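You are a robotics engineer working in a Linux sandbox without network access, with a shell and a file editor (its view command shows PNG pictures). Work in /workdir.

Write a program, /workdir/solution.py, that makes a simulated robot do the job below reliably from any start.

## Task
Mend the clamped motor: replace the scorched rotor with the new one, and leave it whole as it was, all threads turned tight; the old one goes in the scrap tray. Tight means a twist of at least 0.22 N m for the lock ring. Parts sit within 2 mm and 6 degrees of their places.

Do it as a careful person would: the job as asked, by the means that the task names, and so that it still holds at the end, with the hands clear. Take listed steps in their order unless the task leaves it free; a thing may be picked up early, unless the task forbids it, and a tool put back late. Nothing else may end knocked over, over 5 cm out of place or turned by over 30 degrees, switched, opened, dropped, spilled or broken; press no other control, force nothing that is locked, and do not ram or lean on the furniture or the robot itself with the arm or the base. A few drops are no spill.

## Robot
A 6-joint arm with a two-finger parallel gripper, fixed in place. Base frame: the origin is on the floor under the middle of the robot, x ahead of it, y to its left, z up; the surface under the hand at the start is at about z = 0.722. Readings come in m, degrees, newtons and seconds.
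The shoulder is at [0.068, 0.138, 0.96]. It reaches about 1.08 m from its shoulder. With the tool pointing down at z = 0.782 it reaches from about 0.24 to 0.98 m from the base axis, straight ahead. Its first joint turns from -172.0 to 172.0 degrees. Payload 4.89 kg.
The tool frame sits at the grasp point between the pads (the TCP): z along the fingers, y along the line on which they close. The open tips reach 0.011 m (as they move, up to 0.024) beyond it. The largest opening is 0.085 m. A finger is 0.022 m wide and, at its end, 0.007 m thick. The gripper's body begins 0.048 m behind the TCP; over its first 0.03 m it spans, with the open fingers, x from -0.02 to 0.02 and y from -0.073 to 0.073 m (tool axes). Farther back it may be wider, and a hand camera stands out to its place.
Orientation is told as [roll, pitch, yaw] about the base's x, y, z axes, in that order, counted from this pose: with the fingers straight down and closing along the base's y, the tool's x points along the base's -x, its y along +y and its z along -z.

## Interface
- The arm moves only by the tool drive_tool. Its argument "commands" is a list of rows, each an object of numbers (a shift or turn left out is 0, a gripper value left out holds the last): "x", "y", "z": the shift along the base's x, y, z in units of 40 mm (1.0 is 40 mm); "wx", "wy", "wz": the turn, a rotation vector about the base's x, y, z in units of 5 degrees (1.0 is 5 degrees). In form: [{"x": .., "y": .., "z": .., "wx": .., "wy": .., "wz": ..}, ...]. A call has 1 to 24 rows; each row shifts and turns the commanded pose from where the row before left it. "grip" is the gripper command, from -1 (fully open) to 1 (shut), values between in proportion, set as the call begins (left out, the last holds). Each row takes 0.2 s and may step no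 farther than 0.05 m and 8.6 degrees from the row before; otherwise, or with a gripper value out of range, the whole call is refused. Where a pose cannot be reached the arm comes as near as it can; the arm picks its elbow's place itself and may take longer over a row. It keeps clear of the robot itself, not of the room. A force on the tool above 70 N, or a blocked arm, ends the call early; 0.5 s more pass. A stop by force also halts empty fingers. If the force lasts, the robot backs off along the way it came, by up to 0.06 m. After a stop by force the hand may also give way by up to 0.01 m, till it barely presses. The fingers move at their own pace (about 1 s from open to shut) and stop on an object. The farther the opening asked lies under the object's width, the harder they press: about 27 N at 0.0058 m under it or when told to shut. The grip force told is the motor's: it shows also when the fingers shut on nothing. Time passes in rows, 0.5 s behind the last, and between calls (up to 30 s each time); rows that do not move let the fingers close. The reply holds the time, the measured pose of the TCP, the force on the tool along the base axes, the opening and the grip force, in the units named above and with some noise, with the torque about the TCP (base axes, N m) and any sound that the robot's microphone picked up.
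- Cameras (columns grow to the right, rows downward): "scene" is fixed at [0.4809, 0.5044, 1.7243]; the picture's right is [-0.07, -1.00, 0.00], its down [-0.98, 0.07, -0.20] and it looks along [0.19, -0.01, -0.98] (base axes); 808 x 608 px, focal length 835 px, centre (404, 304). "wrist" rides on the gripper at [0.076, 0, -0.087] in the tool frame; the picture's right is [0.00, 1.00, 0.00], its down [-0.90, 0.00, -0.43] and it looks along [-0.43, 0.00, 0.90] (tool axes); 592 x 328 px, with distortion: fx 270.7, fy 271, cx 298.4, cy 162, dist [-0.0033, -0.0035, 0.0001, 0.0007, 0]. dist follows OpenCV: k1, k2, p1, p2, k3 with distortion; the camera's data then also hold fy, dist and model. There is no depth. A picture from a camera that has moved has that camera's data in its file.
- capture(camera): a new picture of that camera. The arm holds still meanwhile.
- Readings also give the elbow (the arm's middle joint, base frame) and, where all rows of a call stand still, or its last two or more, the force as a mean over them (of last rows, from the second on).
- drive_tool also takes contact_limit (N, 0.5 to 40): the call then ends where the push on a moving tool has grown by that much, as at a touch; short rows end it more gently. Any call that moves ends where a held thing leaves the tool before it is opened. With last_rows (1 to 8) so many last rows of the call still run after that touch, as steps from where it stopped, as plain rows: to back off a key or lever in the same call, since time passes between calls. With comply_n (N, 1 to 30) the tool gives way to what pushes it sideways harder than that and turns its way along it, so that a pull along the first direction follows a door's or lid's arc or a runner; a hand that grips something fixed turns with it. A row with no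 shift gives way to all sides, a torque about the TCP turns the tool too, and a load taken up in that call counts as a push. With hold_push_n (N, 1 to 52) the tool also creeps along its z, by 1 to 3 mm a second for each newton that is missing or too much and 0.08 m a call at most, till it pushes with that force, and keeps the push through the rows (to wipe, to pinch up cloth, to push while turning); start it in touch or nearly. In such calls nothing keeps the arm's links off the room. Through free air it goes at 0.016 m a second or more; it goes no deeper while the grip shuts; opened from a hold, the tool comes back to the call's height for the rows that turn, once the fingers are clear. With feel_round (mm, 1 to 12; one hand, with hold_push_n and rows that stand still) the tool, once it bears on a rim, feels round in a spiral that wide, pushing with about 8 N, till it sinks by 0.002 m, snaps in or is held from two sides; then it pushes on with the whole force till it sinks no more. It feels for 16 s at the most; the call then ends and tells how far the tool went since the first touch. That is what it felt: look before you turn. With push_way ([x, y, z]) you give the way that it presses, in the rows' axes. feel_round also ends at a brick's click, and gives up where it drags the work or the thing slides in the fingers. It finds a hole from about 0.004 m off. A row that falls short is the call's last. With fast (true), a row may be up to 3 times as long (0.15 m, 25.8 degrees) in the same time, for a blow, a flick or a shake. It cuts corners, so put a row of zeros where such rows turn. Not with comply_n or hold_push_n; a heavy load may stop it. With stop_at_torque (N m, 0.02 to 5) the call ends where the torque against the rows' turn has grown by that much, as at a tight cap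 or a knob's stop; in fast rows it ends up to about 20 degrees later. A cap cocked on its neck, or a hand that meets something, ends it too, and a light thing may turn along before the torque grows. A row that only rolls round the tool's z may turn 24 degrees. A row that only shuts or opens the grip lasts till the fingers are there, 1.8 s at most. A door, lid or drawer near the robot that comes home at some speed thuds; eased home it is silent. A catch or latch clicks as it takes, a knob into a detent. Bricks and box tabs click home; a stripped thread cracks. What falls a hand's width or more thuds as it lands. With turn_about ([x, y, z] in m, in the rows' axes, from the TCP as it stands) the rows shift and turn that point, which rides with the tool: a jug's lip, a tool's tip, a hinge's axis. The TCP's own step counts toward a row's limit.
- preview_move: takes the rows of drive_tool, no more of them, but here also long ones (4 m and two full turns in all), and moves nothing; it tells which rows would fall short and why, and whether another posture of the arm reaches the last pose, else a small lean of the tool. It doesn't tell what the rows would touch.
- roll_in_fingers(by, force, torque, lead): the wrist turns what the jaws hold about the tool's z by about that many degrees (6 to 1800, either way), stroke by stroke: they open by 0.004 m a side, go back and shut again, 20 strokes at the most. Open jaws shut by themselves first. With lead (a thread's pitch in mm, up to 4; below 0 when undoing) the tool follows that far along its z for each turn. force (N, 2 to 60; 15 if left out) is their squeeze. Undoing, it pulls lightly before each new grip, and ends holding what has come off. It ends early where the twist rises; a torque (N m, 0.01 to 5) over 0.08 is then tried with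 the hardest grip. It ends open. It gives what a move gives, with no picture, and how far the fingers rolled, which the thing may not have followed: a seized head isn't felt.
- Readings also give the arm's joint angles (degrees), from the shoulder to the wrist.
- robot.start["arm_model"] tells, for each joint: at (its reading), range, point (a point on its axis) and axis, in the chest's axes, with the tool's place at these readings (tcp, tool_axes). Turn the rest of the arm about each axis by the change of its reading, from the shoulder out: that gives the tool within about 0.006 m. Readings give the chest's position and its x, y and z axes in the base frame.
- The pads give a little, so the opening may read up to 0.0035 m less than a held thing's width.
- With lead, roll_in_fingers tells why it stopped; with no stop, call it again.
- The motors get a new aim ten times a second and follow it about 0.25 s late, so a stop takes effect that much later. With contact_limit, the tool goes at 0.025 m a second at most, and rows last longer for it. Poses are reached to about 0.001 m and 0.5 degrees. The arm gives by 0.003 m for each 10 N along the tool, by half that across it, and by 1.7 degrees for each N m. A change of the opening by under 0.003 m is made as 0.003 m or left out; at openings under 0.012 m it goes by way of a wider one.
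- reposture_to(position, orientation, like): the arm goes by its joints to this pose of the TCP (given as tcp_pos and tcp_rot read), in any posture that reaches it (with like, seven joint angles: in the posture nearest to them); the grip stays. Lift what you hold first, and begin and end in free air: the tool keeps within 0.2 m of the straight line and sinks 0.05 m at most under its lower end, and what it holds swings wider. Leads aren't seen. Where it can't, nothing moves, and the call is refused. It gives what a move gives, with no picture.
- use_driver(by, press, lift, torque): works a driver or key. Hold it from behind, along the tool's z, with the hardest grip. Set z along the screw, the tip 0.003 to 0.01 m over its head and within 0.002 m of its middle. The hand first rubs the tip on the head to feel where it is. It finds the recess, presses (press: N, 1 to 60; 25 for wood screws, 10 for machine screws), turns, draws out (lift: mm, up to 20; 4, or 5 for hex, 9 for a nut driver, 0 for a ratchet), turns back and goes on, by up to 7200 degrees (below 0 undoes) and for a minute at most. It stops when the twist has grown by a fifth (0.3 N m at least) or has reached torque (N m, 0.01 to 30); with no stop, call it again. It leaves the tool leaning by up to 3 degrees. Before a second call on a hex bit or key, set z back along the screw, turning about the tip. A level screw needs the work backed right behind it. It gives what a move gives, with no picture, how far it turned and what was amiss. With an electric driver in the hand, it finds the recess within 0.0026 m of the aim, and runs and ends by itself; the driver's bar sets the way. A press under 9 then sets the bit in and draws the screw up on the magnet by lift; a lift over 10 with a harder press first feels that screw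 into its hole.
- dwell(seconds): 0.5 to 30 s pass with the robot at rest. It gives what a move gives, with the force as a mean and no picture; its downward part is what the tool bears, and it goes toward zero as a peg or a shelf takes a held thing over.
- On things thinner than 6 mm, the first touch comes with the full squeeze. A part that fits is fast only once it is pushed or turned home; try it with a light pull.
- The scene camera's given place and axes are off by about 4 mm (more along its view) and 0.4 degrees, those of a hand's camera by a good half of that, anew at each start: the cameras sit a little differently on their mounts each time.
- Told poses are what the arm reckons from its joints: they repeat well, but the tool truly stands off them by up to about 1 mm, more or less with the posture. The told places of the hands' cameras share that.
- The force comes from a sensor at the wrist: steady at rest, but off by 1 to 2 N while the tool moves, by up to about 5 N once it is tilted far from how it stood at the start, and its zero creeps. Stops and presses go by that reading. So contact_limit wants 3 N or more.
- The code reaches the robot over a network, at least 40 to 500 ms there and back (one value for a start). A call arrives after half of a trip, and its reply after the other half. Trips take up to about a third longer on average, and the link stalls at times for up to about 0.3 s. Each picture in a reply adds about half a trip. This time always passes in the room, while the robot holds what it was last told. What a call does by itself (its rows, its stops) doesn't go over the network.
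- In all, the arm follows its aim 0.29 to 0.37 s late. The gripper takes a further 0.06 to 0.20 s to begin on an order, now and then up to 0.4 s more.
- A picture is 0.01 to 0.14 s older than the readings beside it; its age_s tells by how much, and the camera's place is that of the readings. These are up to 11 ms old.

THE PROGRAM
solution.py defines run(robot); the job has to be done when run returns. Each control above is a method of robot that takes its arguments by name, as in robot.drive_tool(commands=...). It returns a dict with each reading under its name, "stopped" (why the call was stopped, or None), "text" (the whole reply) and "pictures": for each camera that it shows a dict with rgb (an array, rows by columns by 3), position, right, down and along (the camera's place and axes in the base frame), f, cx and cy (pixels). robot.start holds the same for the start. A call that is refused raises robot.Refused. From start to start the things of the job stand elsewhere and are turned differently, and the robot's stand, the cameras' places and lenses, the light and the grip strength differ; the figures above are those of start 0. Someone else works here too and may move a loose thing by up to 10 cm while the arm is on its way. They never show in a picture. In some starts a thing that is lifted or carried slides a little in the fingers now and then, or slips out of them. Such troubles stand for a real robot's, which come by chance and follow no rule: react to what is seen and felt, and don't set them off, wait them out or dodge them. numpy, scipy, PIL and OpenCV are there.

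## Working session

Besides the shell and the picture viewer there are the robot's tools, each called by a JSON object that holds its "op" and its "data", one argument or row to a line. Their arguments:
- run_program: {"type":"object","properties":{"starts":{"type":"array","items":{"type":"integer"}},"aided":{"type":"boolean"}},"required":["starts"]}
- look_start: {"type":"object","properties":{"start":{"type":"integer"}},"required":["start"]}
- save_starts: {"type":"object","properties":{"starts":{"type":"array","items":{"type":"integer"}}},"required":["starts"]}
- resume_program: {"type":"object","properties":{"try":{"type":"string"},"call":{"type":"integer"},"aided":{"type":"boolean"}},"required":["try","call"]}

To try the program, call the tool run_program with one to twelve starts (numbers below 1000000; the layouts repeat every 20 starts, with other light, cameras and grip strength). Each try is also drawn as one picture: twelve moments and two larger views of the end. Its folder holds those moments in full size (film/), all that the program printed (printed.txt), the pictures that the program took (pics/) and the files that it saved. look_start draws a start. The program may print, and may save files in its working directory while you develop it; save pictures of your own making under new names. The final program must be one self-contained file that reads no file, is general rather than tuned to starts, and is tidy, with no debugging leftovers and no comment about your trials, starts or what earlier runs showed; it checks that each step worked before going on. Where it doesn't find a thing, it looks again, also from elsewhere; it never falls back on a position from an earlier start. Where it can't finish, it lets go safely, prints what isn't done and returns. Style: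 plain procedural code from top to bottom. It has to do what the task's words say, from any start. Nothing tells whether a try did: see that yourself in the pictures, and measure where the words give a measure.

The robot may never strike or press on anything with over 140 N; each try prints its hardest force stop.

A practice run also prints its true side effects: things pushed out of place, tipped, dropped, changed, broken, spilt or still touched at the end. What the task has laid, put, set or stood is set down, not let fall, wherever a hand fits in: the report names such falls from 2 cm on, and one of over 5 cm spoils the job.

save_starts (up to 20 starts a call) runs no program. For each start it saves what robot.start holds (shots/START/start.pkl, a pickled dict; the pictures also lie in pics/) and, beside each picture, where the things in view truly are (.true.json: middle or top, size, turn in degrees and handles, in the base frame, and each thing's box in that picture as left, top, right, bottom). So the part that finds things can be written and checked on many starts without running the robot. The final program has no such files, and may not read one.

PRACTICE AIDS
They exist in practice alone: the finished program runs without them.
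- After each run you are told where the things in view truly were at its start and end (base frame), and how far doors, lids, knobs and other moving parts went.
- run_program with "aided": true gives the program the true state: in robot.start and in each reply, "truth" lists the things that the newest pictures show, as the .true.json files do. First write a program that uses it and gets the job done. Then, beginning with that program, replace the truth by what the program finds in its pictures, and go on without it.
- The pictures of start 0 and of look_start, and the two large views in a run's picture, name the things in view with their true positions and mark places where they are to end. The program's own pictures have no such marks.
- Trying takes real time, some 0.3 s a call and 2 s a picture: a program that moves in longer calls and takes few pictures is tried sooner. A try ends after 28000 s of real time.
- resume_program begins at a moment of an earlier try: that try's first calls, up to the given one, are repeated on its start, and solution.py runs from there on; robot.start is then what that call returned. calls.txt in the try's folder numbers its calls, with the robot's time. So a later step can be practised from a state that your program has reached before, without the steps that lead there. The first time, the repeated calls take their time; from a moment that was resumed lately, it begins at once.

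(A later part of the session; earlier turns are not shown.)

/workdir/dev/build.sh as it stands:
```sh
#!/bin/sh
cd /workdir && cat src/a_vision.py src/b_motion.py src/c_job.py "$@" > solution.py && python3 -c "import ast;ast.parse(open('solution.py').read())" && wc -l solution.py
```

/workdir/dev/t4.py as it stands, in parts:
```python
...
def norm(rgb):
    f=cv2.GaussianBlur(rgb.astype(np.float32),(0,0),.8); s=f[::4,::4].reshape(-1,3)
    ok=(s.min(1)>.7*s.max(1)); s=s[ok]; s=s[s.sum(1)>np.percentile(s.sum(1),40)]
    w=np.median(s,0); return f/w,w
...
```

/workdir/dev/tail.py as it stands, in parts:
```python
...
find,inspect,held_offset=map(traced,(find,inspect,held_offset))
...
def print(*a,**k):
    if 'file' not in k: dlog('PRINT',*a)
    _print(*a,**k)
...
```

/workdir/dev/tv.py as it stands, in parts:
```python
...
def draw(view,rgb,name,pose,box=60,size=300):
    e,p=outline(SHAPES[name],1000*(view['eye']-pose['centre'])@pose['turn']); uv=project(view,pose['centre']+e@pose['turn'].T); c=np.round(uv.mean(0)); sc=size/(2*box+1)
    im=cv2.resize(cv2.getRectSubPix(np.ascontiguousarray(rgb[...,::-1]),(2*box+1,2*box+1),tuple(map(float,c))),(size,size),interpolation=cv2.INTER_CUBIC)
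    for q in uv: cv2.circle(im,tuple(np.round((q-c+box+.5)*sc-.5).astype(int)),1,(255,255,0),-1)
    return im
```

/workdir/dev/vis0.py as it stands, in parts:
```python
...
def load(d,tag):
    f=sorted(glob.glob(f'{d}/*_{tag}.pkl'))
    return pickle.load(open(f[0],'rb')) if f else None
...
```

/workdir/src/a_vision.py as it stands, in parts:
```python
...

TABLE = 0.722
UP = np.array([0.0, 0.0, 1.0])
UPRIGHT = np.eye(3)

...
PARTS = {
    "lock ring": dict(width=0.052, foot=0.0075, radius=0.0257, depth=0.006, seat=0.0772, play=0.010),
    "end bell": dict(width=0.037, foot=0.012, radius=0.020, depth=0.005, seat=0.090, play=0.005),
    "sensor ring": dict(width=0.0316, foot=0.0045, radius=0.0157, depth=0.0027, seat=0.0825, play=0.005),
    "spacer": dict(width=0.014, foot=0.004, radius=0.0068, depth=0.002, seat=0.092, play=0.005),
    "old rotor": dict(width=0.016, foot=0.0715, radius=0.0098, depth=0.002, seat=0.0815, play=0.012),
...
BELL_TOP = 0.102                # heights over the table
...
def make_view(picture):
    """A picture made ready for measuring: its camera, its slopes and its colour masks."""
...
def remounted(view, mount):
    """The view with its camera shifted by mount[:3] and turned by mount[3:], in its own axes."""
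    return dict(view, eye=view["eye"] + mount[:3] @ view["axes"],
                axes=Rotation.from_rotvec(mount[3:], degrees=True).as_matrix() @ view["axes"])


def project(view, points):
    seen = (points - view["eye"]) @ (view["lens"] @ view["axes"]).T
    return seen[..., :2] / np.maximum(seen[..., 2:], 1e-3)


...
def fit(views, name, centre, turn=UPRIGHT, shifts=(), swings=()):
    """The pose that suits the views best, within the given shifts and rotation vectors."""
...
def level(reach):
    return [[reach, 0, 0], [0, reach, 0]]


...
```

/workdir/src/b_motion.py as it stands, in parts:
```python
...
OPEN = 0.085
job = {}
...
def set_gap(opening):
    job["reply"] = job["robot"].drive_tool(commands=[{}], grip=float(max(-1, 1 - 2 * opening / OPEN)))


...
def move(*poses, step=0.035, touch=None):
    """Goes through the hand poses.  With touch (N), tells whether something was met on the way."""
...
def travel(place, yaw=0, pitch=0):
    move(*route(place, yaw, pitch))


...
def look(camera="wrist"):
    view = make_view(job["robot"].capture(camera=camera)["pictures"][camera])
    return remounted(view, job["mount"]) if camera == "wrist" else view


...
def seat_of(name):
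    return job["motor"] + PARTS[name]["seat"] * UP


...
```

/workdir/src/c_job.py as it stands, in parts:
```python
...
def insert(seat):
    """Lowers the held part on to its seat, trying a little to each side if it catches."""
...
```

```bash
cd /workdir && cat src/c_job.py; cat dev/tail.py
```

```text
# ---------------------------------------------------------------- handling

def held_offset():
    """The held part as the hand's camera sees it: its shift across the pads and its tilt."""
    held, axes = job["held"], tool_turn()
    view = dict(look(), jaws=axes[:, 1] / (gap() / 2))
    centre, turn = tcp() + axes @ held["centre"], axes @ held["turn"]
    rotor = "rotor" in held["name"]
    shifts = [0.001 * axes[:, 1], 0.005 * turn[:, 2] if rotor else 0.009 * axes[:, 0]]
    seen = fit([view], held["name"], centre, turn, shifts, [15 * axes[:, 1]])
    swing = Rotation.from_matrix(seen["turn"] @ turn.T).as_rotvec(degrees=True)
    return np.array([(seen["centre"] - centre) @ axes[:, 0], swing @ axes[:, 1]])


def take_hold(name, centre, tilt):
    """Notes how the part lies in the shut fingers."""
    inside = tool_turn().T @ (centre - tcp())
    angle = tilt - job["aim"][2]
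    job["held"] = dict(name=name, centre=inside * [1, 0, 1], angle=angle, gap=gap(),
                       turn=DOWN @ turned(0, angle))
    job["held"]["offset"] = held_offset()


def lift():
    """Draws the held part straight up, slowly while it is on a shaft or in a bore."""
    name, (place, yaw, pitch) = job["held"]["name"], job["aim"]
    if min(apart(place, job["motor"]), apart(place, job["stand"])) > 0.045:
        return rise(0.02, step=0.01)
    clear = TABLE + (0.19 if "rotor" in name else 0.16)
    if feel_to(np.array([*place[:2], max(clear, place[2] + 0.01)]), yaw, pitch, touch=15):
        job["held"] = None
        raise RuntimeError(f"the {name} is stuck")


def pick(name, centre, tilt, grip):
    """Takes a part whose axis has this tilt in the plane of the hand's pitch."""
    if grip is None:
        raise RuntimeError(f"the {name} is out of reach")
    place, yaw, pitch = grip
    width = PARTS[name]["width"]
    if abs(gap() - width - 0.014) > 0.003:
        set_gap(width + 0.014)
    if apart(place, tcp()) > 0.002 or abs(yaw - job["aim"][1]) + abs(pitch - job["aim"][2]) > 2:
        travel(place + 0.035 * UP, yaw, pitch)
    if feel_to(place, yaw, pitch) and tcp()[2] > place[2] + 0.002:
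        job["places"][name]["lost"] = True
        raise RuntimeError(f"the fingers met something on the way to the {name}")
    set_gap(0)
    if not width - 0.003 < gap() < width + 0.007:
        job["places"][name]["lost"] = True
        raise RuntimeError(f"the fingers did not get the {name}")
    take_hold(name, centre, tilt)
    lift()


def holding_pose(centre, yaw, tilt):
    """The hand pose that brings the held part's middle to centre, with its axis at this tilt."""
    pitch = tilt - job["held"]["angle"]
    return centre - hand_turn(yaw, pitch) @ job["held"]["centre"], yaw, pitch


def release(centre, turn):
    name = job["held"]["name"]
    job["held"] = None
    job["places"][name] = dict(centre=centre, turn=turn)
    set_gap(gap() + 0.014)
    rise(0.035, step=0.01)


def set_down(tilt=0):
    """Puts the held part on a free place of the table, with its axis at this tilt."""
    name = job["held"]["name"]
    on_side = abs(tilt) == 90
    height = PARTS[name]["radius" if on_side else "foot"]
    simple = tilt == 0 and abs(job["held"]["angle"]) < 20
    spots = free_spots(name, 0 if simple else 0.04 if "rotor" in name else 0.02)
    if not simple:
        spots = [spot for spot in spots if spot[0] < job["motor"][0] - 0.14]
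    poses = [holding_pose(spot + height * UP, yaw, tilt)
             for spot in spots[:40] for yaw in ((0,) if simple else (90, -90))]
    pose = roomiest(name, poses, need=0) if poses else None
    if pose is None:
        raise RuntimeError(f"there is no room to put the {name} down")
    place, yaw, pitch = pose
    centre = place + hand_turn(yaw, pitch) @ job["held"]["centre"]
    travel(place + 0.03 * UP, yaw, pitch)
    feel_to(place - 0.012 * UP, yaw, pitch)
    release(centre, turned(yaw, tilt))


def quarter_turn_pad(height, next_height):
    """Where on the pads a part can be held with the fingertips off the table at -30 and at 60."""
    across, depth = np.meshgrid(np.arange(-8, 8.1, 0.5) / 1000, np.arange(1, 6.1, 0.5) / 1000)
    before = height - 0.866 * depth - 0.5 * (0.011 - across)
    after = next_height - 0.5 * depth - 0.866 * (0.011 + across)
    merit = 5 * np.minimum(before, 0.0012) + np.minimum(after, 0.0012) + 0.1 * depth - 0.05 * abs(across)
    return across.flat[merit.argmax()], depth.flat[merit.argmax()]


def rearrange(name, pose):
    """Takes a part that lies awkwardly and puts it down squarely where the hand has room."""
    yaw, tilt = yaw_and_tilt(pose)
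    square = 90 if "rotor" in name else 90 * round(tilt / 90)
    side = 1 if square >= tilt else -1
    yaws = [yaw + (0 if side > 0 else 180) + turns for turns in (0, -360)]
    if abs(square - tilt) < 15:
        yaws = [yaw + half for half in (0, -180, 180, -360)]
        yaws = yaws if square == 90 else list(range(-120, 121, 15))
    middle = pose["centre"] - (0.03 if "rotor" in name else 0) * pose["turn"][:, 2]
    pad = (0, 0.005) if square == 90 else None
    grip = roomiest(name, [grip_pose(name, middle, yaw, 0, pad) for yaw in sorted(yaws, key=abs)])
    axis = turned(grip[1] if grip else 0).T @ pose["turn"][:, 2]
    tilt = np.degrees(np.arctan2(axis[0], axis[2]))
    pick(name, pose["centre"], tilt, grip)
    set_down(np.copysign(square, tilt))


def turn_up(name, pose):
    """Turns a ring that lies on its side or upside down a quarter turn toward upright."""
    part = PARTS[name]
    yaw, tilt = yaw_and_tilt(pose)
    if abs(tilt - 90) < 15:
        tilt, heights, yaws = -90, (part["radius"], part["foot"]), [yaw - 180, yaw + 180]
    else:
        tilt, heights, yaws = -180, (part["foot"], part["radius"]), range(-120, 121, 30)
    centre = np.array([*pose["centre"][:2], TABLE + heights[0]])
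    grips = [grip_pose(name, centre, yaw, -30, quarter_turn_pad(*heights)) for yaw in yaws]
    flat = np.dot(pose["turn"][:, 2], turned(grips[0][1], tilt)[:, 2]) > 0.96
    grip = flat and abs(pose["centre"][2] - centre[2]) < 0.004 and roomiest(name, grips, need=0.004)
    if not grip:
        return rearrange(name, pose)
    pick(name, centre, tilt, grip)
    set_down(tilt + 90)


def in_tray(pose):
    tray = job["places"]["tray"]
    ends = [pose["centre"] + along * pose["turn"][:, 2] - tray["centre"] for along in (-0.0715, 0.0325)]
    return all((abs(end @ tray["turn"]) < [0.069, 0.044, 0.014]).all() for end in ends)


def fetch(name, pose):
    """Ends holding the part so that it can be put in upright or, the old rotor, laid flat."""
    for _ in range(6):
        yaw, tilt = yaw_and_tilt(pose)
        centre = pose["centre"]
        if name == "old rotor" and tilt < 15:
            grips = [grip_pose(name, centre, yaw, -45, (0.0096, 0.0014)) for yaw in (0, 30, -30, 60, -60)]
            return pick(name, centre, 0, roomiest(name, grips))
        if tilt < (15 if "rotor" in name else 1):
            return pick(name, centre, 0, grip_pose(name, centre, job["aim"][1]))
        if "rotor" in name:
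            flat = abs(tilt - 90) < 8 and centre[2] < TABLE + 0.014
            centre = np.array([*centre[:2], TABLE + PARTS[name]["radius"]])
            if name == "old rotor":
                point, pitch, pad = centre - 0.02 * turned(yaw)[:, 0], 45, (-0.002, 0.003)
            else:
                point, pitch, pad = centre, 60, (-0.0025, 0.002)
            grips = [grip_pose(name, point, yaw + turns, pitch, pad) for turns in (0, 360, -360)]
            grip = flat and roomiest(name, grips, need=0.004)
            if grip:
                return pick(name, centre, 90, grip)
            rearrange(name, pose)
        else:
            turn_up(name, pose)
        pose = locate(name)
    raise RuntimeError(f"the {name} could not be set upright")


def check_hold():
    """Makes sure that a ring has not shifted in the fingers, and allows for a rotor's swing."""
    held = job["held"]
    shift, swing = held_offset() - held["offset"]
    if "rotor" in held["name"]:
        if abs(swing) > 1.5:
            held.update(angle=held["angle"] + swing, turn=DOWN @ turned(0, held["angle"] + swing))
    elif abs(shift) > 0.0015 or abs(np.radians(swing)) * PARTS[held["name"]]["radius"] > 0.0016:
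        raise RuntimeError(f"the {held['name']} has shifted in the fingers")


def insert(seat):
    """Lowers the held part on to its seat, trying a little to each side if it catches."""
    name = job["held"]["name"]
    part = PARTS[name]
    entry = TABLE + part["foot"] + (0.095 if "rotor" in name else SHAFT_TOP + 0.008) - seat[2]
    travel(*holding_pose(seat + (entry + 0.015 * ("rotor" in name)) * UP, 0, 0))
    for x, y in ((0, 0), (0, 0), (1, 0), (-1, 0), (0, 1), (0, -1), (2, 0), (-2, 0), (1, 1), (-1, -1),
                 (1, -1), (-1, 1), (3, 0), (-3, 0)):
        check_hold()
        place, yaw, pitch = holding_pose(seat + [0.0011 * x, 0.0011 * y, 0], 0, 0)
        move((place + entry * UP, yaw, pitch), step=0.008)
        feel_to(place - 0.004 * UP, yaw, pitch, touch=3.5)
        if tcp()[2] < place[2] + part["play"]:
            return
        move((np.array([*tcp()[:2], place[2] + entry]), yaw, pitch), step=0.008)
    raise RuntimeError(f"the {name} does not go in")


def let_go():
    """Puts away whatever is held and takes the hand up."""
    held = job["held"]
    if held and "rotor" in held["name"] and abs(held["angle"]) < 25:
        insert(job["stand"] + STAND_SEAT * UP)
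        release(job["stand"] + STAND_SEAT * UP, UPRIGHT)
    elif held:
        set_down(90 if "rotor" in held["name"] and held["angle"] > 0 else
                 90 * round((held["angle"] + job["aim"][2]) / 90))
    elif gap() < 0.06:
        set_gap(gap() + 0.014)
    rise(max(0.0, TABLE + 0.165 - job["aim"][0][2]), step=0.015)


# ---------------------------------------------------------------- the steps of the job

def measure_motor():
    """Finds the motor's axis and, from views all round it, how the hand's camera really sits."""
    job["mount"] = np.zeros(6)
    set_gap(OPEN)
    top = find("motor", TABLE + BELL_TOP, job["aim"][0] * [0, 0.5, 1] + [0.65, 0.17, 0], 1.5)["centre"]
    views, pixels = [], []
    for back, height, yaw in ((0.2, 0.18, 0), (0, 0.13, 0), (0, 0.045, -120), (0, 0.045, 120),
                              (0, 0.045, 0), (0, 0.005, 0)):
        move((top + [-back, 0, height], yaw, 0))
        view = look()
        seen = fit([view], "motor", top, shifts=level(0.025 if height > 0.1 else 0.008))
        if seen["edge"] < 1.4 or seen["colour"] < 0.55:
            raise RuntimeError("the motor was not where it had seemed")
        if height > 0.1:
            top = seen["centre"]
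        views.append(view)
        pixels.append(project(view, seen["centre"]))

    def misfit(values):
        errors = [project(remounted(view, values[2:]), top + [*values[:2], 0]) - pixel
                  for view, pixel in zip(views, pixels)]
        return np.concatenate([np.ravel(errors) / 0.25, values[2:5] / 0.002, values[5:] / 0.2])

    solution = least_squares(misfit, np.zeros(8), x_scale=[0.001] * 5 + [0.1] * 3)
    if abs(solution.fun).max() > 8:
        raise RuntimeError("the views of the motor do not agree")
    job["mount"] = solution.x[2:]
    job["motor"] = top + [*solution.x[:2], -BELL_TOP]
    job["survey"] = remounted(views[0], job["mount"])
    job["places"] = {name: dict(centre=seat_of(name), turn=UPRIGHT) for name in PARTS}
    travel(top + [-0.15, 0, 0.1])


def find_tray():
    job["places"]["tray"] = find("tray", TABLE + 0.012, job["motor"], 1.5)


def find_new_rotor():
    job["places"]["new rotor"] = find("rotor top", TABLE + STAND_SEAT, job["motor"], 1.0)
    job["stand"] = job["places"]["new rotor"]["centre"] - STAND_SEAT * UP


def unscrew():
    """Undoes the lock ring and ends holding it."""
    if feel_to(*grip_pose("lock ring", seat_of("lock ring"), 0)):
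        raise RuntimeError("the fingers met something on the way to the lock ring")
    for _ in range(4):
        if "come off" in roll(-1800, 30, -1.0):
            take_hold("lock ring", tcp() + 0.0168 * tool_turn()[:, 2], 0)
            lift()
            return move((job["aim"][0], 0, 0))
    raise RuntimeError("the lock ring does not come off")


def take_off(name):
    pose = locate(name)
    if apart(pose["centre"], job["motor"]) < 0.07:
        if name == "lock ring" and seated(name, pose):
            unscrew()
        else:
            fetch(name, pose)
        set_down()
        if apart(locate(name)["centre"], job["motor"]) < 0.07:
            raise RuntimeError(f"the {name} is still at the motor")


def tray_seen():
    """Measures the tray again from where the hand is; tells whether it is there."""
    tray = job["places"]["tray"]
    seen = fit([look()], "tray", tray["centre"], tray["turn"], level(0.02), [12 * UP])
    if seen["edge"] > 1.0 and seen["colour"] > 0.55:
        job["places"]["tray"] = seen
    return job["places"]["tray"] is seen


def pose_in_tray():
    """The hand pose that lays the held rotor along the middle of the tray."""
    tray = job["places"]["tray"]
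    along = np.degrees(np.arctan2(tray["turn"][1, 0], tray["turn"][0, 0])) % 180
    outward = np.degrees(np.arctan2(tray["centre"][1], tray["centre"][0]))
    yaws = [(abs(off) + 0.2 * abs((along + half - outward) % 360 - 180), along + half + off)
            for half in (0, -180, 180, -360) for off in (0, -10, 10, -20, 20)]
    poses = [holding_pose(tray["centre"] + 0.003 * UP + ROTOR_MIDDLE * turned(yaw)[:, 0], yaw, 90)
             for _, yaw in sorted(yaws) if -175 < yaw - outward + 10 < 175]
    pose = roomiest("old rotor", poses, but=["tray"])
    if pose is None:
        raise RuntimeError("the tray is out of reach")
    return pose


def scrap(name):
    pose = locate(name)
    if in_tray(pose):
        return
    fetch(name, pose)
    for _ in range(4):
        place, yaw, pitch = pose_in_tray()
        travel(place + 0.13 * UP, yaw, pitch)
        if tray_seen():
            place, yaw, pitch = pose_in_tray()
            move((place + 0.07 * UP, yaw, pitch))
            feel_to(place - 0.01 * UP, yaw, pitch)
            centre = tcp() + tool_turn() @ job["held"]["centre"]
            if tray_seen() and in_tray(dict(centre=centre, turn=turned(yaw, 90))):
                break
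            rise(0.13)
        find_tray()
    else:
        raise RuntimeError("the rotor could not be brought into the tray")
    release(np.array([*centre[:2], TABLE + 0.014]), turned(yaw, 90))
    rise(0.04)
    laid = job["places"][name]
    seen = fit([look()], name, laid["centre"], laid["turn"], level(0.015), [15 * UP])
    if not (seen["edge"] > 0.9 and seen["colour"] > 0.5 and in_tray(seen)):
        raise RuntimeError("the old rotor was not seen in the tray")
    job["places"][name] = seen


def put_on(name):
    pose = locate(name)
    if not seated(name, pose):
        fetch(name, pose)
        insert(seat_of(name))
        release(seat_of(name), UPRIGHT)
        if not seated(name, locate(name)):
            raise RuntimeError(f"the {name} is not on its seat")


def screw_on(name):
    pose = locate(name)
    if seated(name, pose):
        feel_to(*grip_pose(name, seat_of(name), 0))
    else:
        fetch(name, pose)
        insert(seat_of(name))
    job["held"] = None
    job["places"][name] = dict(centre=seat_of(name), turn=UPRIGHT)
    stops = ""
    for _ in range(4):
        stops = stops or roll(1800, 15, 1.0, torque=0.35)
    rise(0.035, step=0.01)
    if "torque" not in stops or not seated(name, locate(name)):
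        take_off(name)
        raise RuntimeError("the lock ring did not come tight on its seat")


def run(robot):
    job.update(robot=robot, reply=robot.dwell(seconds=0.5), held=None)
    aim_from_readings()
    inner = ["spacer", "sensor ring", "end bell"]
    steps = [("find the motor", measure_motor), ("find the scrap tray", find_tray),
             ("find the new rotor", find_new_rotor)]
    steps += [(f"take off the {name}", take_off, name) for name in ["lock ring"] + inner[::-1]]
    steps += [("lay the old rotor in the tray", scrap, "old rotor")]
    steps += [(f"put in the {name}", put_on, name) for name in ["new rotor"] + inner]
    steps += [("screw the lock ring tight", screw_on, "lock ring")]
    failures = 0
    while steps and failures < 8:
        text, step, *names = steps[0]
        try:
            if failures:
                let_go()
            step(*names)
            steps, failures = steps[1:], 0
        except (RuntimeError, robot.Refused) as trouble:
            print(f"Trouble trying to {text}: {trouble}.")
            failures += 1
    try:
        let_go()
        rise(0.08)
    except (RuntimeError, robot.Refused) as trouble:
        print(f"Trouble taking the hand away: {trouble}.")
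    print("Not done: " + "; ".join(step[0] for step in steps) + "." if steps else "The motor is mended.")


# ---- dev harness
import pickle, time, traceback
FAULTS = {}
_run, _fit = run, fit
LOG = []
def dlog(*a):
    with open('log.txt', 'a') as f: print(*a, file=f)
NMS = {'lock ring':'lock ring','end bell':'end bell','sensor ring':'sensor ring','spacer':'rotor spacer','old rotor':'scorched rotor','new rotor':'new rotor','motor':'end bell','tray':'scrap tray'}
class Proxy:
    def __init__(s, r): s.r=r; s.Refused=r.Refused; s.start=r.start; s.n=0; s.truth=[]; s.calls=0; s.carry={}
    def __getattr__(s, k):
        def f(**kw):
            import sys
            st=[fr.name for fr in traceback.extract_stack() if fr.filename.endswith('solution.py') and fr.name not in('f','run','<genexpr>','<module>','wrapped')]
            if k=='drive_tool' and job.get('held'): 
                r=inject(s,kw,st)
                if r: return r
            r=getattr(s.r,k)(**kw); s.calls+=1
            if k=='capture':
                s.n+=1; s.truth=r.get('truth',[])
                pickle.dump(dict(job['reply'],pictures=r['pictures'],truth=s.truth,mount=job.get('mount'),stack=st,held=job.get('held'),motor=job.get('motor')),open('%03d.pkl'%s.n,'wb'))
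                dlog('  PIC',s.n,kw['camera'],'/'.join(st))
            elif k=='preview_move':
                if 'every' not in r['text']: dlog('  PRE',r['text'][:110])
            else: dlog('%d'%s.calls,'/'.join(st),'t=%.0f'%r['time_s'],r['tcp_pos'],r['tcp_rot'],'F',r['wrist_force'],'gap',r['finger_gap'],(r['stopped'] or '')[:70],[l for l in r['text'].split('\n') if l.startswith(('heard','fingers r'))] or '')
            return r
        return f
def inject(s,kw,st): return None
def fit(views,name,centre,*a,**k):
    p=_fit(views,name,centre,*a,**k); R=job['robot']; e=''
    who=traceback.extract_stack()[-2].name
    if who in('<listcomp>','<genexpr>','inspect','find','search'): return p
    for t in R.truth:
        if 'centre' in t and (t['name']==NMS.get(name) or name=='rotor top' and 'rotor'==t['name'][-5:] and apart(t['centre'],centre)<.03):
            c=np.array(t['centre'])+(.0195*p['turn'][:,2] if 'rotor' in name else .012*UP if name=='motor' else 0); e='err %s ttilt %s'%(np.round(1e3*(p['centre']-c),1).tolist(),t.get('tilt'))
    dlog('    FIT',who,name,'edge %.2f col %.2f'%(p['edge'],p['colour']),np.round(p['centre'],4).tolist(),'tilt %.1f'%yaw_and_tilt(p)[1],e); return p
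def traced(fn):
    def wrapped(*a,**k):
        r=fn(*a,**k)
        if isinstance(r,dict):
            T=[(t['centre'],t.get('tilt')) for t in job['robot'].truth if 'centre' in t and t['name']==NMS.get(a[0])]
            dlog('    RES',fn.__name__,a[0],np.round(r['centre'],4).tolist(),'yaw/tilt',np.round(yaw_and_tilt(r)).tolist(),'edge %.2f col %.2f'%(r.get('edge',0),r.get('colour',0)),'true',T)
        else: dlog('    RES',fn.__name__,a[:1],r if r is None else np.round(r,4).tolist())
        return r
    return wrapped
find,inspect,held_offset=map(traced,(find,inspect,held_offset))
_print=print
def print(*a,**k):
    if 'file' not in k: dlog('PRINT',*a)
    _print(*a,**k)
def run(robot):
    _run(Proxy(robot)); dlog('MOUNT',job['mount'].tolist(),job['motor'].tolist())
```

{"op": "run_program", "data": {
  "starts": [1],
  "aided": true
}}

```text
start 1: the program crashed; ended at 220 s after 130 calls; force stops 0; side effects: none; picture: runs/018_start1/film.png
truly, at the start (base frame, m): new rotor middle [0.715, 0.115, 0.778], turned -90.0 degrees; end bell middle [0.635, 0.25, 0.812], turned -90.0 degrees; lock ring middle [0.635, 0.25, 0.799], turned -90.0 degrees; scorched rotor middle [0.635, 0.25, 0.784], turned -90.0 degrees; scrap tray top [0.743, 0.224, 0.726], turned -14.0 degrees; spur retainer middle [0.61, -0.067, 0.729], turned -90.0 degrees; small red bearing middle [0.58, -0.125, 0.726], turned -90.0 degrees; scrap tray middle [0.743, 0.224, 0.734], turned -14.0 degrees; large blue bearing middle [0.64, -0.125, 0.726], turned -90.0 degrees; gearbox cover middle [0.72, -0.115, 0.737], turned -90.0 degrees; small red bearing middle [0.58, -0.183, 0.726], turned -90.0 degrees; large blue bearing middle [0.64, -0.183, 0.726], turned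 -90.0 degrees
truly, at the end (base frame, m): new rotor middle [0.715, 0.115, 0.778], turned -90.0 degrees; end bell middle [0.635, 0.25, 0.812], turned -90.0 degrees; lock ring middle [0.635, 0.25, 0.799], turned -90.0 degrees; scorched rotor middle [0.635, 0.25, 0.784], turned -90.0 degrees; scrap tray top [0.743, 0.224, 0.726], turned -14.0 degrees; scrap tray middle [0.743, 0.224, 0.734], turned -14.0 degrees; motor leaflet middle [0.948, 0.347, 0.855], turned -96.0 degrees; spur retainer middle [0.61, -0.067, 0.729], turned -90.0 degrees; gearbox cover middle [0.72, -0.115, 0.737], turned -90.0 degrees; large blue bearing middle [0.64, -0.125, 0.726], turned -90.0 degrees; small red bearing middle [0.58, -0.125, 0.726], turned -90.0 degrees
Trouble trying to find the motor: the motor was not where it had seemed.
Trouble trying to find the motor: the motor was not where it had seemed.
Trouble trying to find the motor: the motor was not where it had seemed.
Trouble trying to find the motor: the motor was not where it had seemed.
Trouble trying to find the motor: the motor was not where it had seemed.
Trouble trying to find the motor: the motor was not where it had seemed.
Trouble trying to find the motor: the motor was not where it had seemed.
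Trouble trying to find the motor: the motor was not where it had seemed.
Not done: find the motor; find the scrap tray; find the new rotor; take off the lock ring; take off the end bell; take off the sensor ring; take off the spacer; lay the old rotor in the tray; put in the new rotor; put in the spacer; put in the sensor ring; put in the end bell; screw the lock ring tight.
Traceback (most recent call last):
  File "solution.py", line 1037, in run
    _run(Proxy(robot)); dlog('MOUNT',job['mount'].tolist(),job['motor'].tolist())
                                                           ~~~^^^^^^^^^
KeyError: 'motor'
```

```bash
cd /workdir && head -30 runs/018_start1/log.txt | cut -c1-220; cat dev/tv.py
```

```text
1  t=1 [0.5515, 0.0976, 1.0523] [-0.1, 0.0, -0.1] F [-0.1, -0.1, -0.3] gap 0.0851  
2 measure_motor/set_gap t=2 [0.5515, 0.0976, 1.0523] [-0.1, 0.0, -0.1] F [0.0, -0.2, -0.1] gap 0.0851  
  PIC 1 scene measure_motor/find/outlooks/look
    RES find motor [0.6282, 0.2489, 0.824] yaw/tilt [0.0, 0.0] edge 1.90 col 1.00 true [([0.635, 0.25, 0.812], 0)]
4 measure_motor/move t=4 [0.4276, 0.2487, 1.0035] [-0.2, -0.1, -0.1] F [0.2, -0.5, 0.3] gap 0.0851  
  PIC 2 wrist measure_motor/look
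    FIT measure_motor motor edge 1.65 col 0.93 [0.6322, 0.2483, 0.824] tilt 0.0 err [-2.8, -1.7, -0.0] ttilt 0
6 measure_motor/move t=7 [0.6326, 0.2479, 0.9538] [-0.1, 0.1, -0.1] F [0.1, -0.6, 0.2] gap 0.0851  
  PIC 3 wrist measure_motor/look
    FIT measure_motor motor edge 1.72 col 1.00 [0.6361, 0.2488, 0.824] tilt 0.0 err [1.1, -1.2, -0.0] ttilt 0
8 measure_motor/move t=12 [0.6363, 0.2475, 0.8689] [0.2, -0.2, -120.0] F [-0.1, -0.1, 0.0] gap 0.0851  
  PIC 4 wrist measure_motor/look
    FIT measure_motor motor edge 1.58 col 0.89 [0.6336, 0.2498, 0.824] tilt 0.0 err [-1.4, -0.2, -0.0] ttilt 0
10 measure_motor/move t=18 [0.636, 0.2479, 0.8689] [0.0, 0.0, 44.6] F [0.3, -0.4, 0.5] gap 0.0851  
11 measure_motor/move t=20 [0.6358, 0.2481, 0.8689] [0.2, 0.0, 120.0] F [-0.5, 0.0, 0.8] gap 0.0851  
  PIC 5 wrist measure_motor/look
    FIT measure_motor motor edge 1.61 col 1.00 [0.6352, 0.2509, 0.824] tilt 0.0 err [0.2, 0.9, -0.0] ttilt 0
13 measure_motor/move t=25 [0.6355, 0.2482, 0.8694] [-0.1, -0.1, -0.1] F [-0.3, -0.9, 0.9] gap 0.0851  
  PIC 6 wrist measure_motor/look
    FIT measure_motor motor edge 1.50 col 1.00 [0.6355, 0.2487, 0.824] tilt 0.0 err [0.5, -1.3, -0.0] ttilt 0
15 measure_motor/move t=27 [0.6359, 0.2483, 0.8291] [-0.1, -0.1, 0.0] F [-0.8, -1.3, 0.9] gap 0.0851  
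  PIC 7 wrist measure_motor/look
    FIT measure_motor motor edge 1.26 col 1.00 [0.6345, 0.2491, 0.824] tilt 0.0 err [-0.5, -0.9, -0.0] ttilt 0
PRINT Trouble trying to find the motor: the motor was not where it had seemed.
17 let_go/rise/move t=28 [0.6357, 0.2484, 0.8871] [0.0, -0.2, 0.0] F [0.1, -0.7, -0.1] gap 0.0851  
18 measure_motor/set_gap t=29 [0.6356, 0.2484, 0.8868] [0.0, -0.1, 0.0] F [0.3, -0.6, -0.2] gap 0.0851  
  PIC 8 scene measure_motor/find/outlooks/look
    RES find motor [0.6278, 0.2491, 0.824] yaw/tilt [0.0, 0.0] edge 1.81 col 0.91 true [([0.635, 0.25, 0.812], 0)]
20 measure_motor/move t=32 [0.4278, 0.2486, 1.0042] [0.0, -0.3, 0.0] F [-0.4, -0.3, -0.3] gap 0.0851  
  PIC 9 wrist measure_motor/look
import sys,pickle,glob,time; sys.path.insert(0,'src'); sys.path.insert(0,'dev')
from a_vision import *
from vis0 import load,truth,RUNS,toolR
np.set_printoptions(precision=2,suppress=True,linewidth=170)
def Rz(a): return Rotation.from_euler('z',a,degrees=True).as_matrix()
def draw(view,rgb,name,pose,box=60,size=300):
    e,p=outline(SHAPES[name],1000*(view['eye']-pose['centre'])@pose['turn']); uv=project(view,pose['centre']+e@pose['turn'].T); c=np.round(uv.mean(0)); sc=size/(2*box+1)
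    im=cv2.resize(cv2.getRectSubPix(np.ascontiguousarray(rgb[...,::-1]),(2*box+1,2*box+1),tuple(map(float,c))),(size,size),interpolation=cv2.INTER_CUBIC)
    for q in uv: cv2.circle(im,tuple(np.round((q-c+box+.5)*sc-.5).astype(int)),1,(255,255,0),-1)
    return im
```

```bash
cd /workdir && cat > dev/ov.py <<'E'
# overlay: python3 dev/ov.py out.png run:n:name[:reach] ...
import sys,pickle; sys.path.insert(0,'dev')
from tv import *
NMS = {'lock ring':'lock ring','end bell':'end bell','sensor ring':'sensor ring','spacer':'rotor spacer','old rotor':'scorched rotor','new rotor':'new rotor','motor':'end bell','tray':'scrap tray'}
ims=[]
for a in sys.argv[2:]:
    run,n,name=a.split(':')[:3]
    d=pickle.load(open('runs/%s/%03d.pkl'%(run,int(n)),'rb')); pic=list(d['pictures'].values())[0]
    v=make_view(pic)
    if d['mount'] is not None and 'wrist' in d['pictures']: v=remounted(v,d['mount'])
    c=np.array([t['centre'] for t in d['truth'] if t['name']==NMS[name] and 'centre' in t][0])+(.012*UP if name=='motor' else .0195*UP if 'rotor' in name else 0)
    p=fit([v],name,c,shifts=level(.008)); print(a,p['edge'],p['colour'],1e3*(p['centre']-c))
    ims.append(draw(v,pic['rgb'],name,p,box=90,size=540))
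cv2.imwrite(sys.argv[1],np.hstack(ims))
E
python3 dev/ov.py /tmp/o.png 018_start1:6:motor 018_start1:7:motor
```

```text
018_start1:6:motor 1.5011315639270182 1.0 [ 0.46 -1.23  0.  ]
018_start1:7:motor 1.25889142618007 1.0 [-0.47 -0.85  0.  ]
```

View /tmp/o.png

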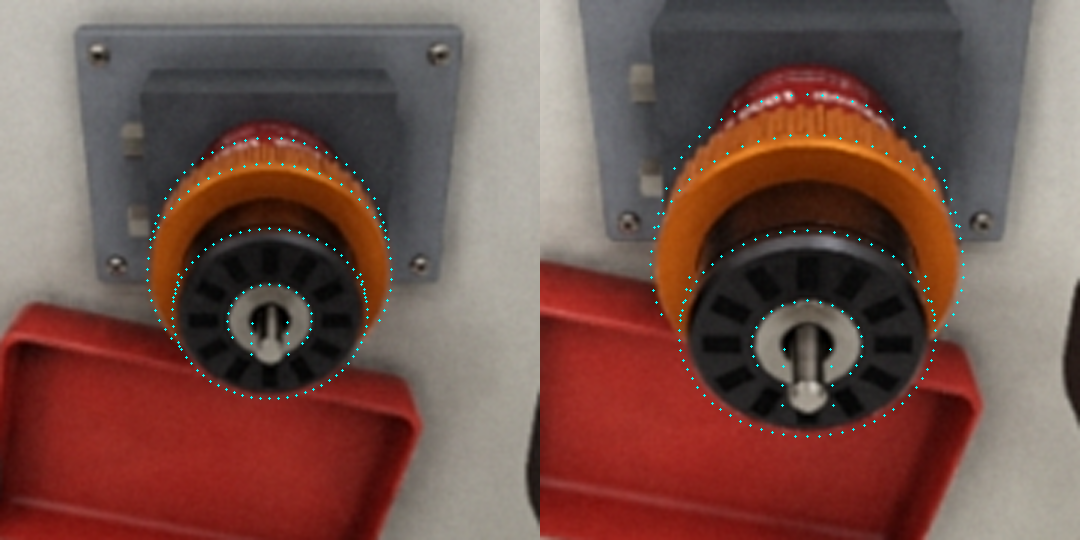

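```bash
cd /workdir && python3 - <<'E'
import re
s=open('src/c_job.py').read()
a=s.index('def measure_motor'); b=s.index('def find_tray')
s=s[:a]+'''def calibrated(views, top, mount):
    """The top of the motor and the camera's mounting with which all the views agree."""
    pixels = []
    for view in (remounted(view, mount) for view in views):
        ray = (top - view["eye"]) / np.linalg.norm(top - view["eye"])
        seen = fit([view], "motor", top, shifts=[*level(0.006), 0.006 * ray])
        if seen["edge"] < 1.2 or seen["colour"] < 0.55:
            raise RuntimeError("the motor was not where it had seemed")
        pixels.append(project(view, seen["centre"]))

    def misfit(values):
        errors = [project(remounted(view, values[2:]), top + [*values[:2], 0]) - pixel
                  for view, pixel in zip(views, pixels)]
        return np.concatenate([np.ravel(errors) / 0.25, values[2:5] / 0.002, values[5:] / 0.2])

    solution = least_squares(misfit, np.zeros(8), x_scale=[0.001] * 5 + [0.1] * 3)
    if abs(solution.fun).max() > 8:
        raise RuntimeError("the views of the motor do not agree")
    return top + [*solution.x[:2], 0], solution.x[2:]


def measure_motor():
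    """Finds the motor's axis and, from views all round it, how the hand's camera really sits."""
    job["mount"] = np.zeros(6)
    set_gap(OPEN)
    top = find("motor", TABLE + BELL_TOP, BENCH_MIDDLE, 1.5)["centre"]
    views = []
    for back, height, yaw in ((0.2, 0.18, 0), (0, 0.13, 0), (0, 0.045, -120), (0, 0.045, 120),
                              (0, 0.045, 0), (0, 0.005, 0)):
        move((top + [-back, 0, height], yaw, 0))
        views.append(look())
        if height > 0.1:
            seen = fit(views[-1:], "motor", top, shifts=level(0.025))
            if seen["edge"] < 1.2 or seen["colour"] < 0.55:
                raise RuntimeError("the motor was not where it had seemed")
            top = seen["centre"]
    top, job["mount"] = calibrated(views, *calibrated(views, top, job["mount"]))
    job["motor"] = top - BELL_TOP * UP
    job["survey"] = remounted(views[0], job["mount"])
    job["places"] = {name: dict(centre=seat_of(name), turn=UPRIGHT) for name in PARTS}
    travel(top + [-0.15, 0, 0.1])


'''+s[b:]
open('src/c_job.py','w').write(s)
s=open('src/a_vision.py').read()
s=s.replace("TABLE = 0.722\n","TABLE = 0.722\nBENCH_MIDDLE = np.array([0.68, 0.25, TABLE])\n")
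open('src/a_vision.py','w').write(s)
s=open('dev/tail.py').read()
s=s.replace("job['motor'].tolist())","np.array(job.get('motor')).tolist())")
open('dev/tail.py','w').write(s)
E
dev/build.sh dev/tail.py
```

```text
1048 solution.py
```

{"op": "run_program", "data": {
  "starts": [1],
  "aided": true
}}

```text
start 1: the program ran to its end; ended at 497 s after 195 calls; force stops 0; side effects: none; picture: runs/019_start1/film.png
truly, at the start (base frame, m): new rotor middle [0.715, 0.115, 0.778], turned -90.0 degrees; end bell middle [0.635, 0.25, 0.812], turned -90.0 degrees; lock ring middle [0.635, 0.25, 0.799], turned -90.0 degrees; scorched rotor middle [0.635, 0.25, 0.784], turned -90.0 degrees; scrap tray top [0.743, 0.224, 0.726], turned -14.0 degrees; spur retainer middle [0.61, -0.067, 0.729], turned -90.0 degrees; small red bearing middle [0.58, -0.125, 0.726], turned -90.0 degrees; scrap tray middle [0.743, 0.224, 0.734], turned -14.0 degrees; large blue bearing middle [0.64, -0.125, 0.726], turned -90.0 degrees; gearbox cover middle [0.72, -0.115, 0.737], turned -90.0 degrees; small red bearing middle [0.58, -0.183, 0.726], turned -90.0 degrees; large blue bearing middle [0.64, -0.183, 0.726], turned -90.0 degrees
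truly, at the end (base frame, m): new rotor middle [0.635, 0.25, 0.784], turned -90.0 degrees; end bell middle [0.635, 0.25, 0.812], turned -90.0 degrees; lock ring middle [0.635, 0.25, 0.799], turned -108.0 degrees; scorched rotor middle [0.737, 0.228, 0.736], turned -15.0 degrees; scrap tray top [0.743, 0.222, 0.726], turned -14.0 degrees; scrap tray middle [0.743, 0.222, 0.734], turned -14.0 degrees; motor leaflet middle [0.948, 0.347, 0.855], turned -96.0 degrees; spur retainer middle [0.61, -0.067, 0.729], turned -90.0 degrees; gearbox cover middle [0.72, -0.115, 0.737], turned -90.0 degrees; large blue bearing middle [0.64, -0.125, 0.726], turned -90.0 degrees; small red bearing middle [0.58, -0.125, 0.726], turned -90.0 degrees
The motor is mended.
```

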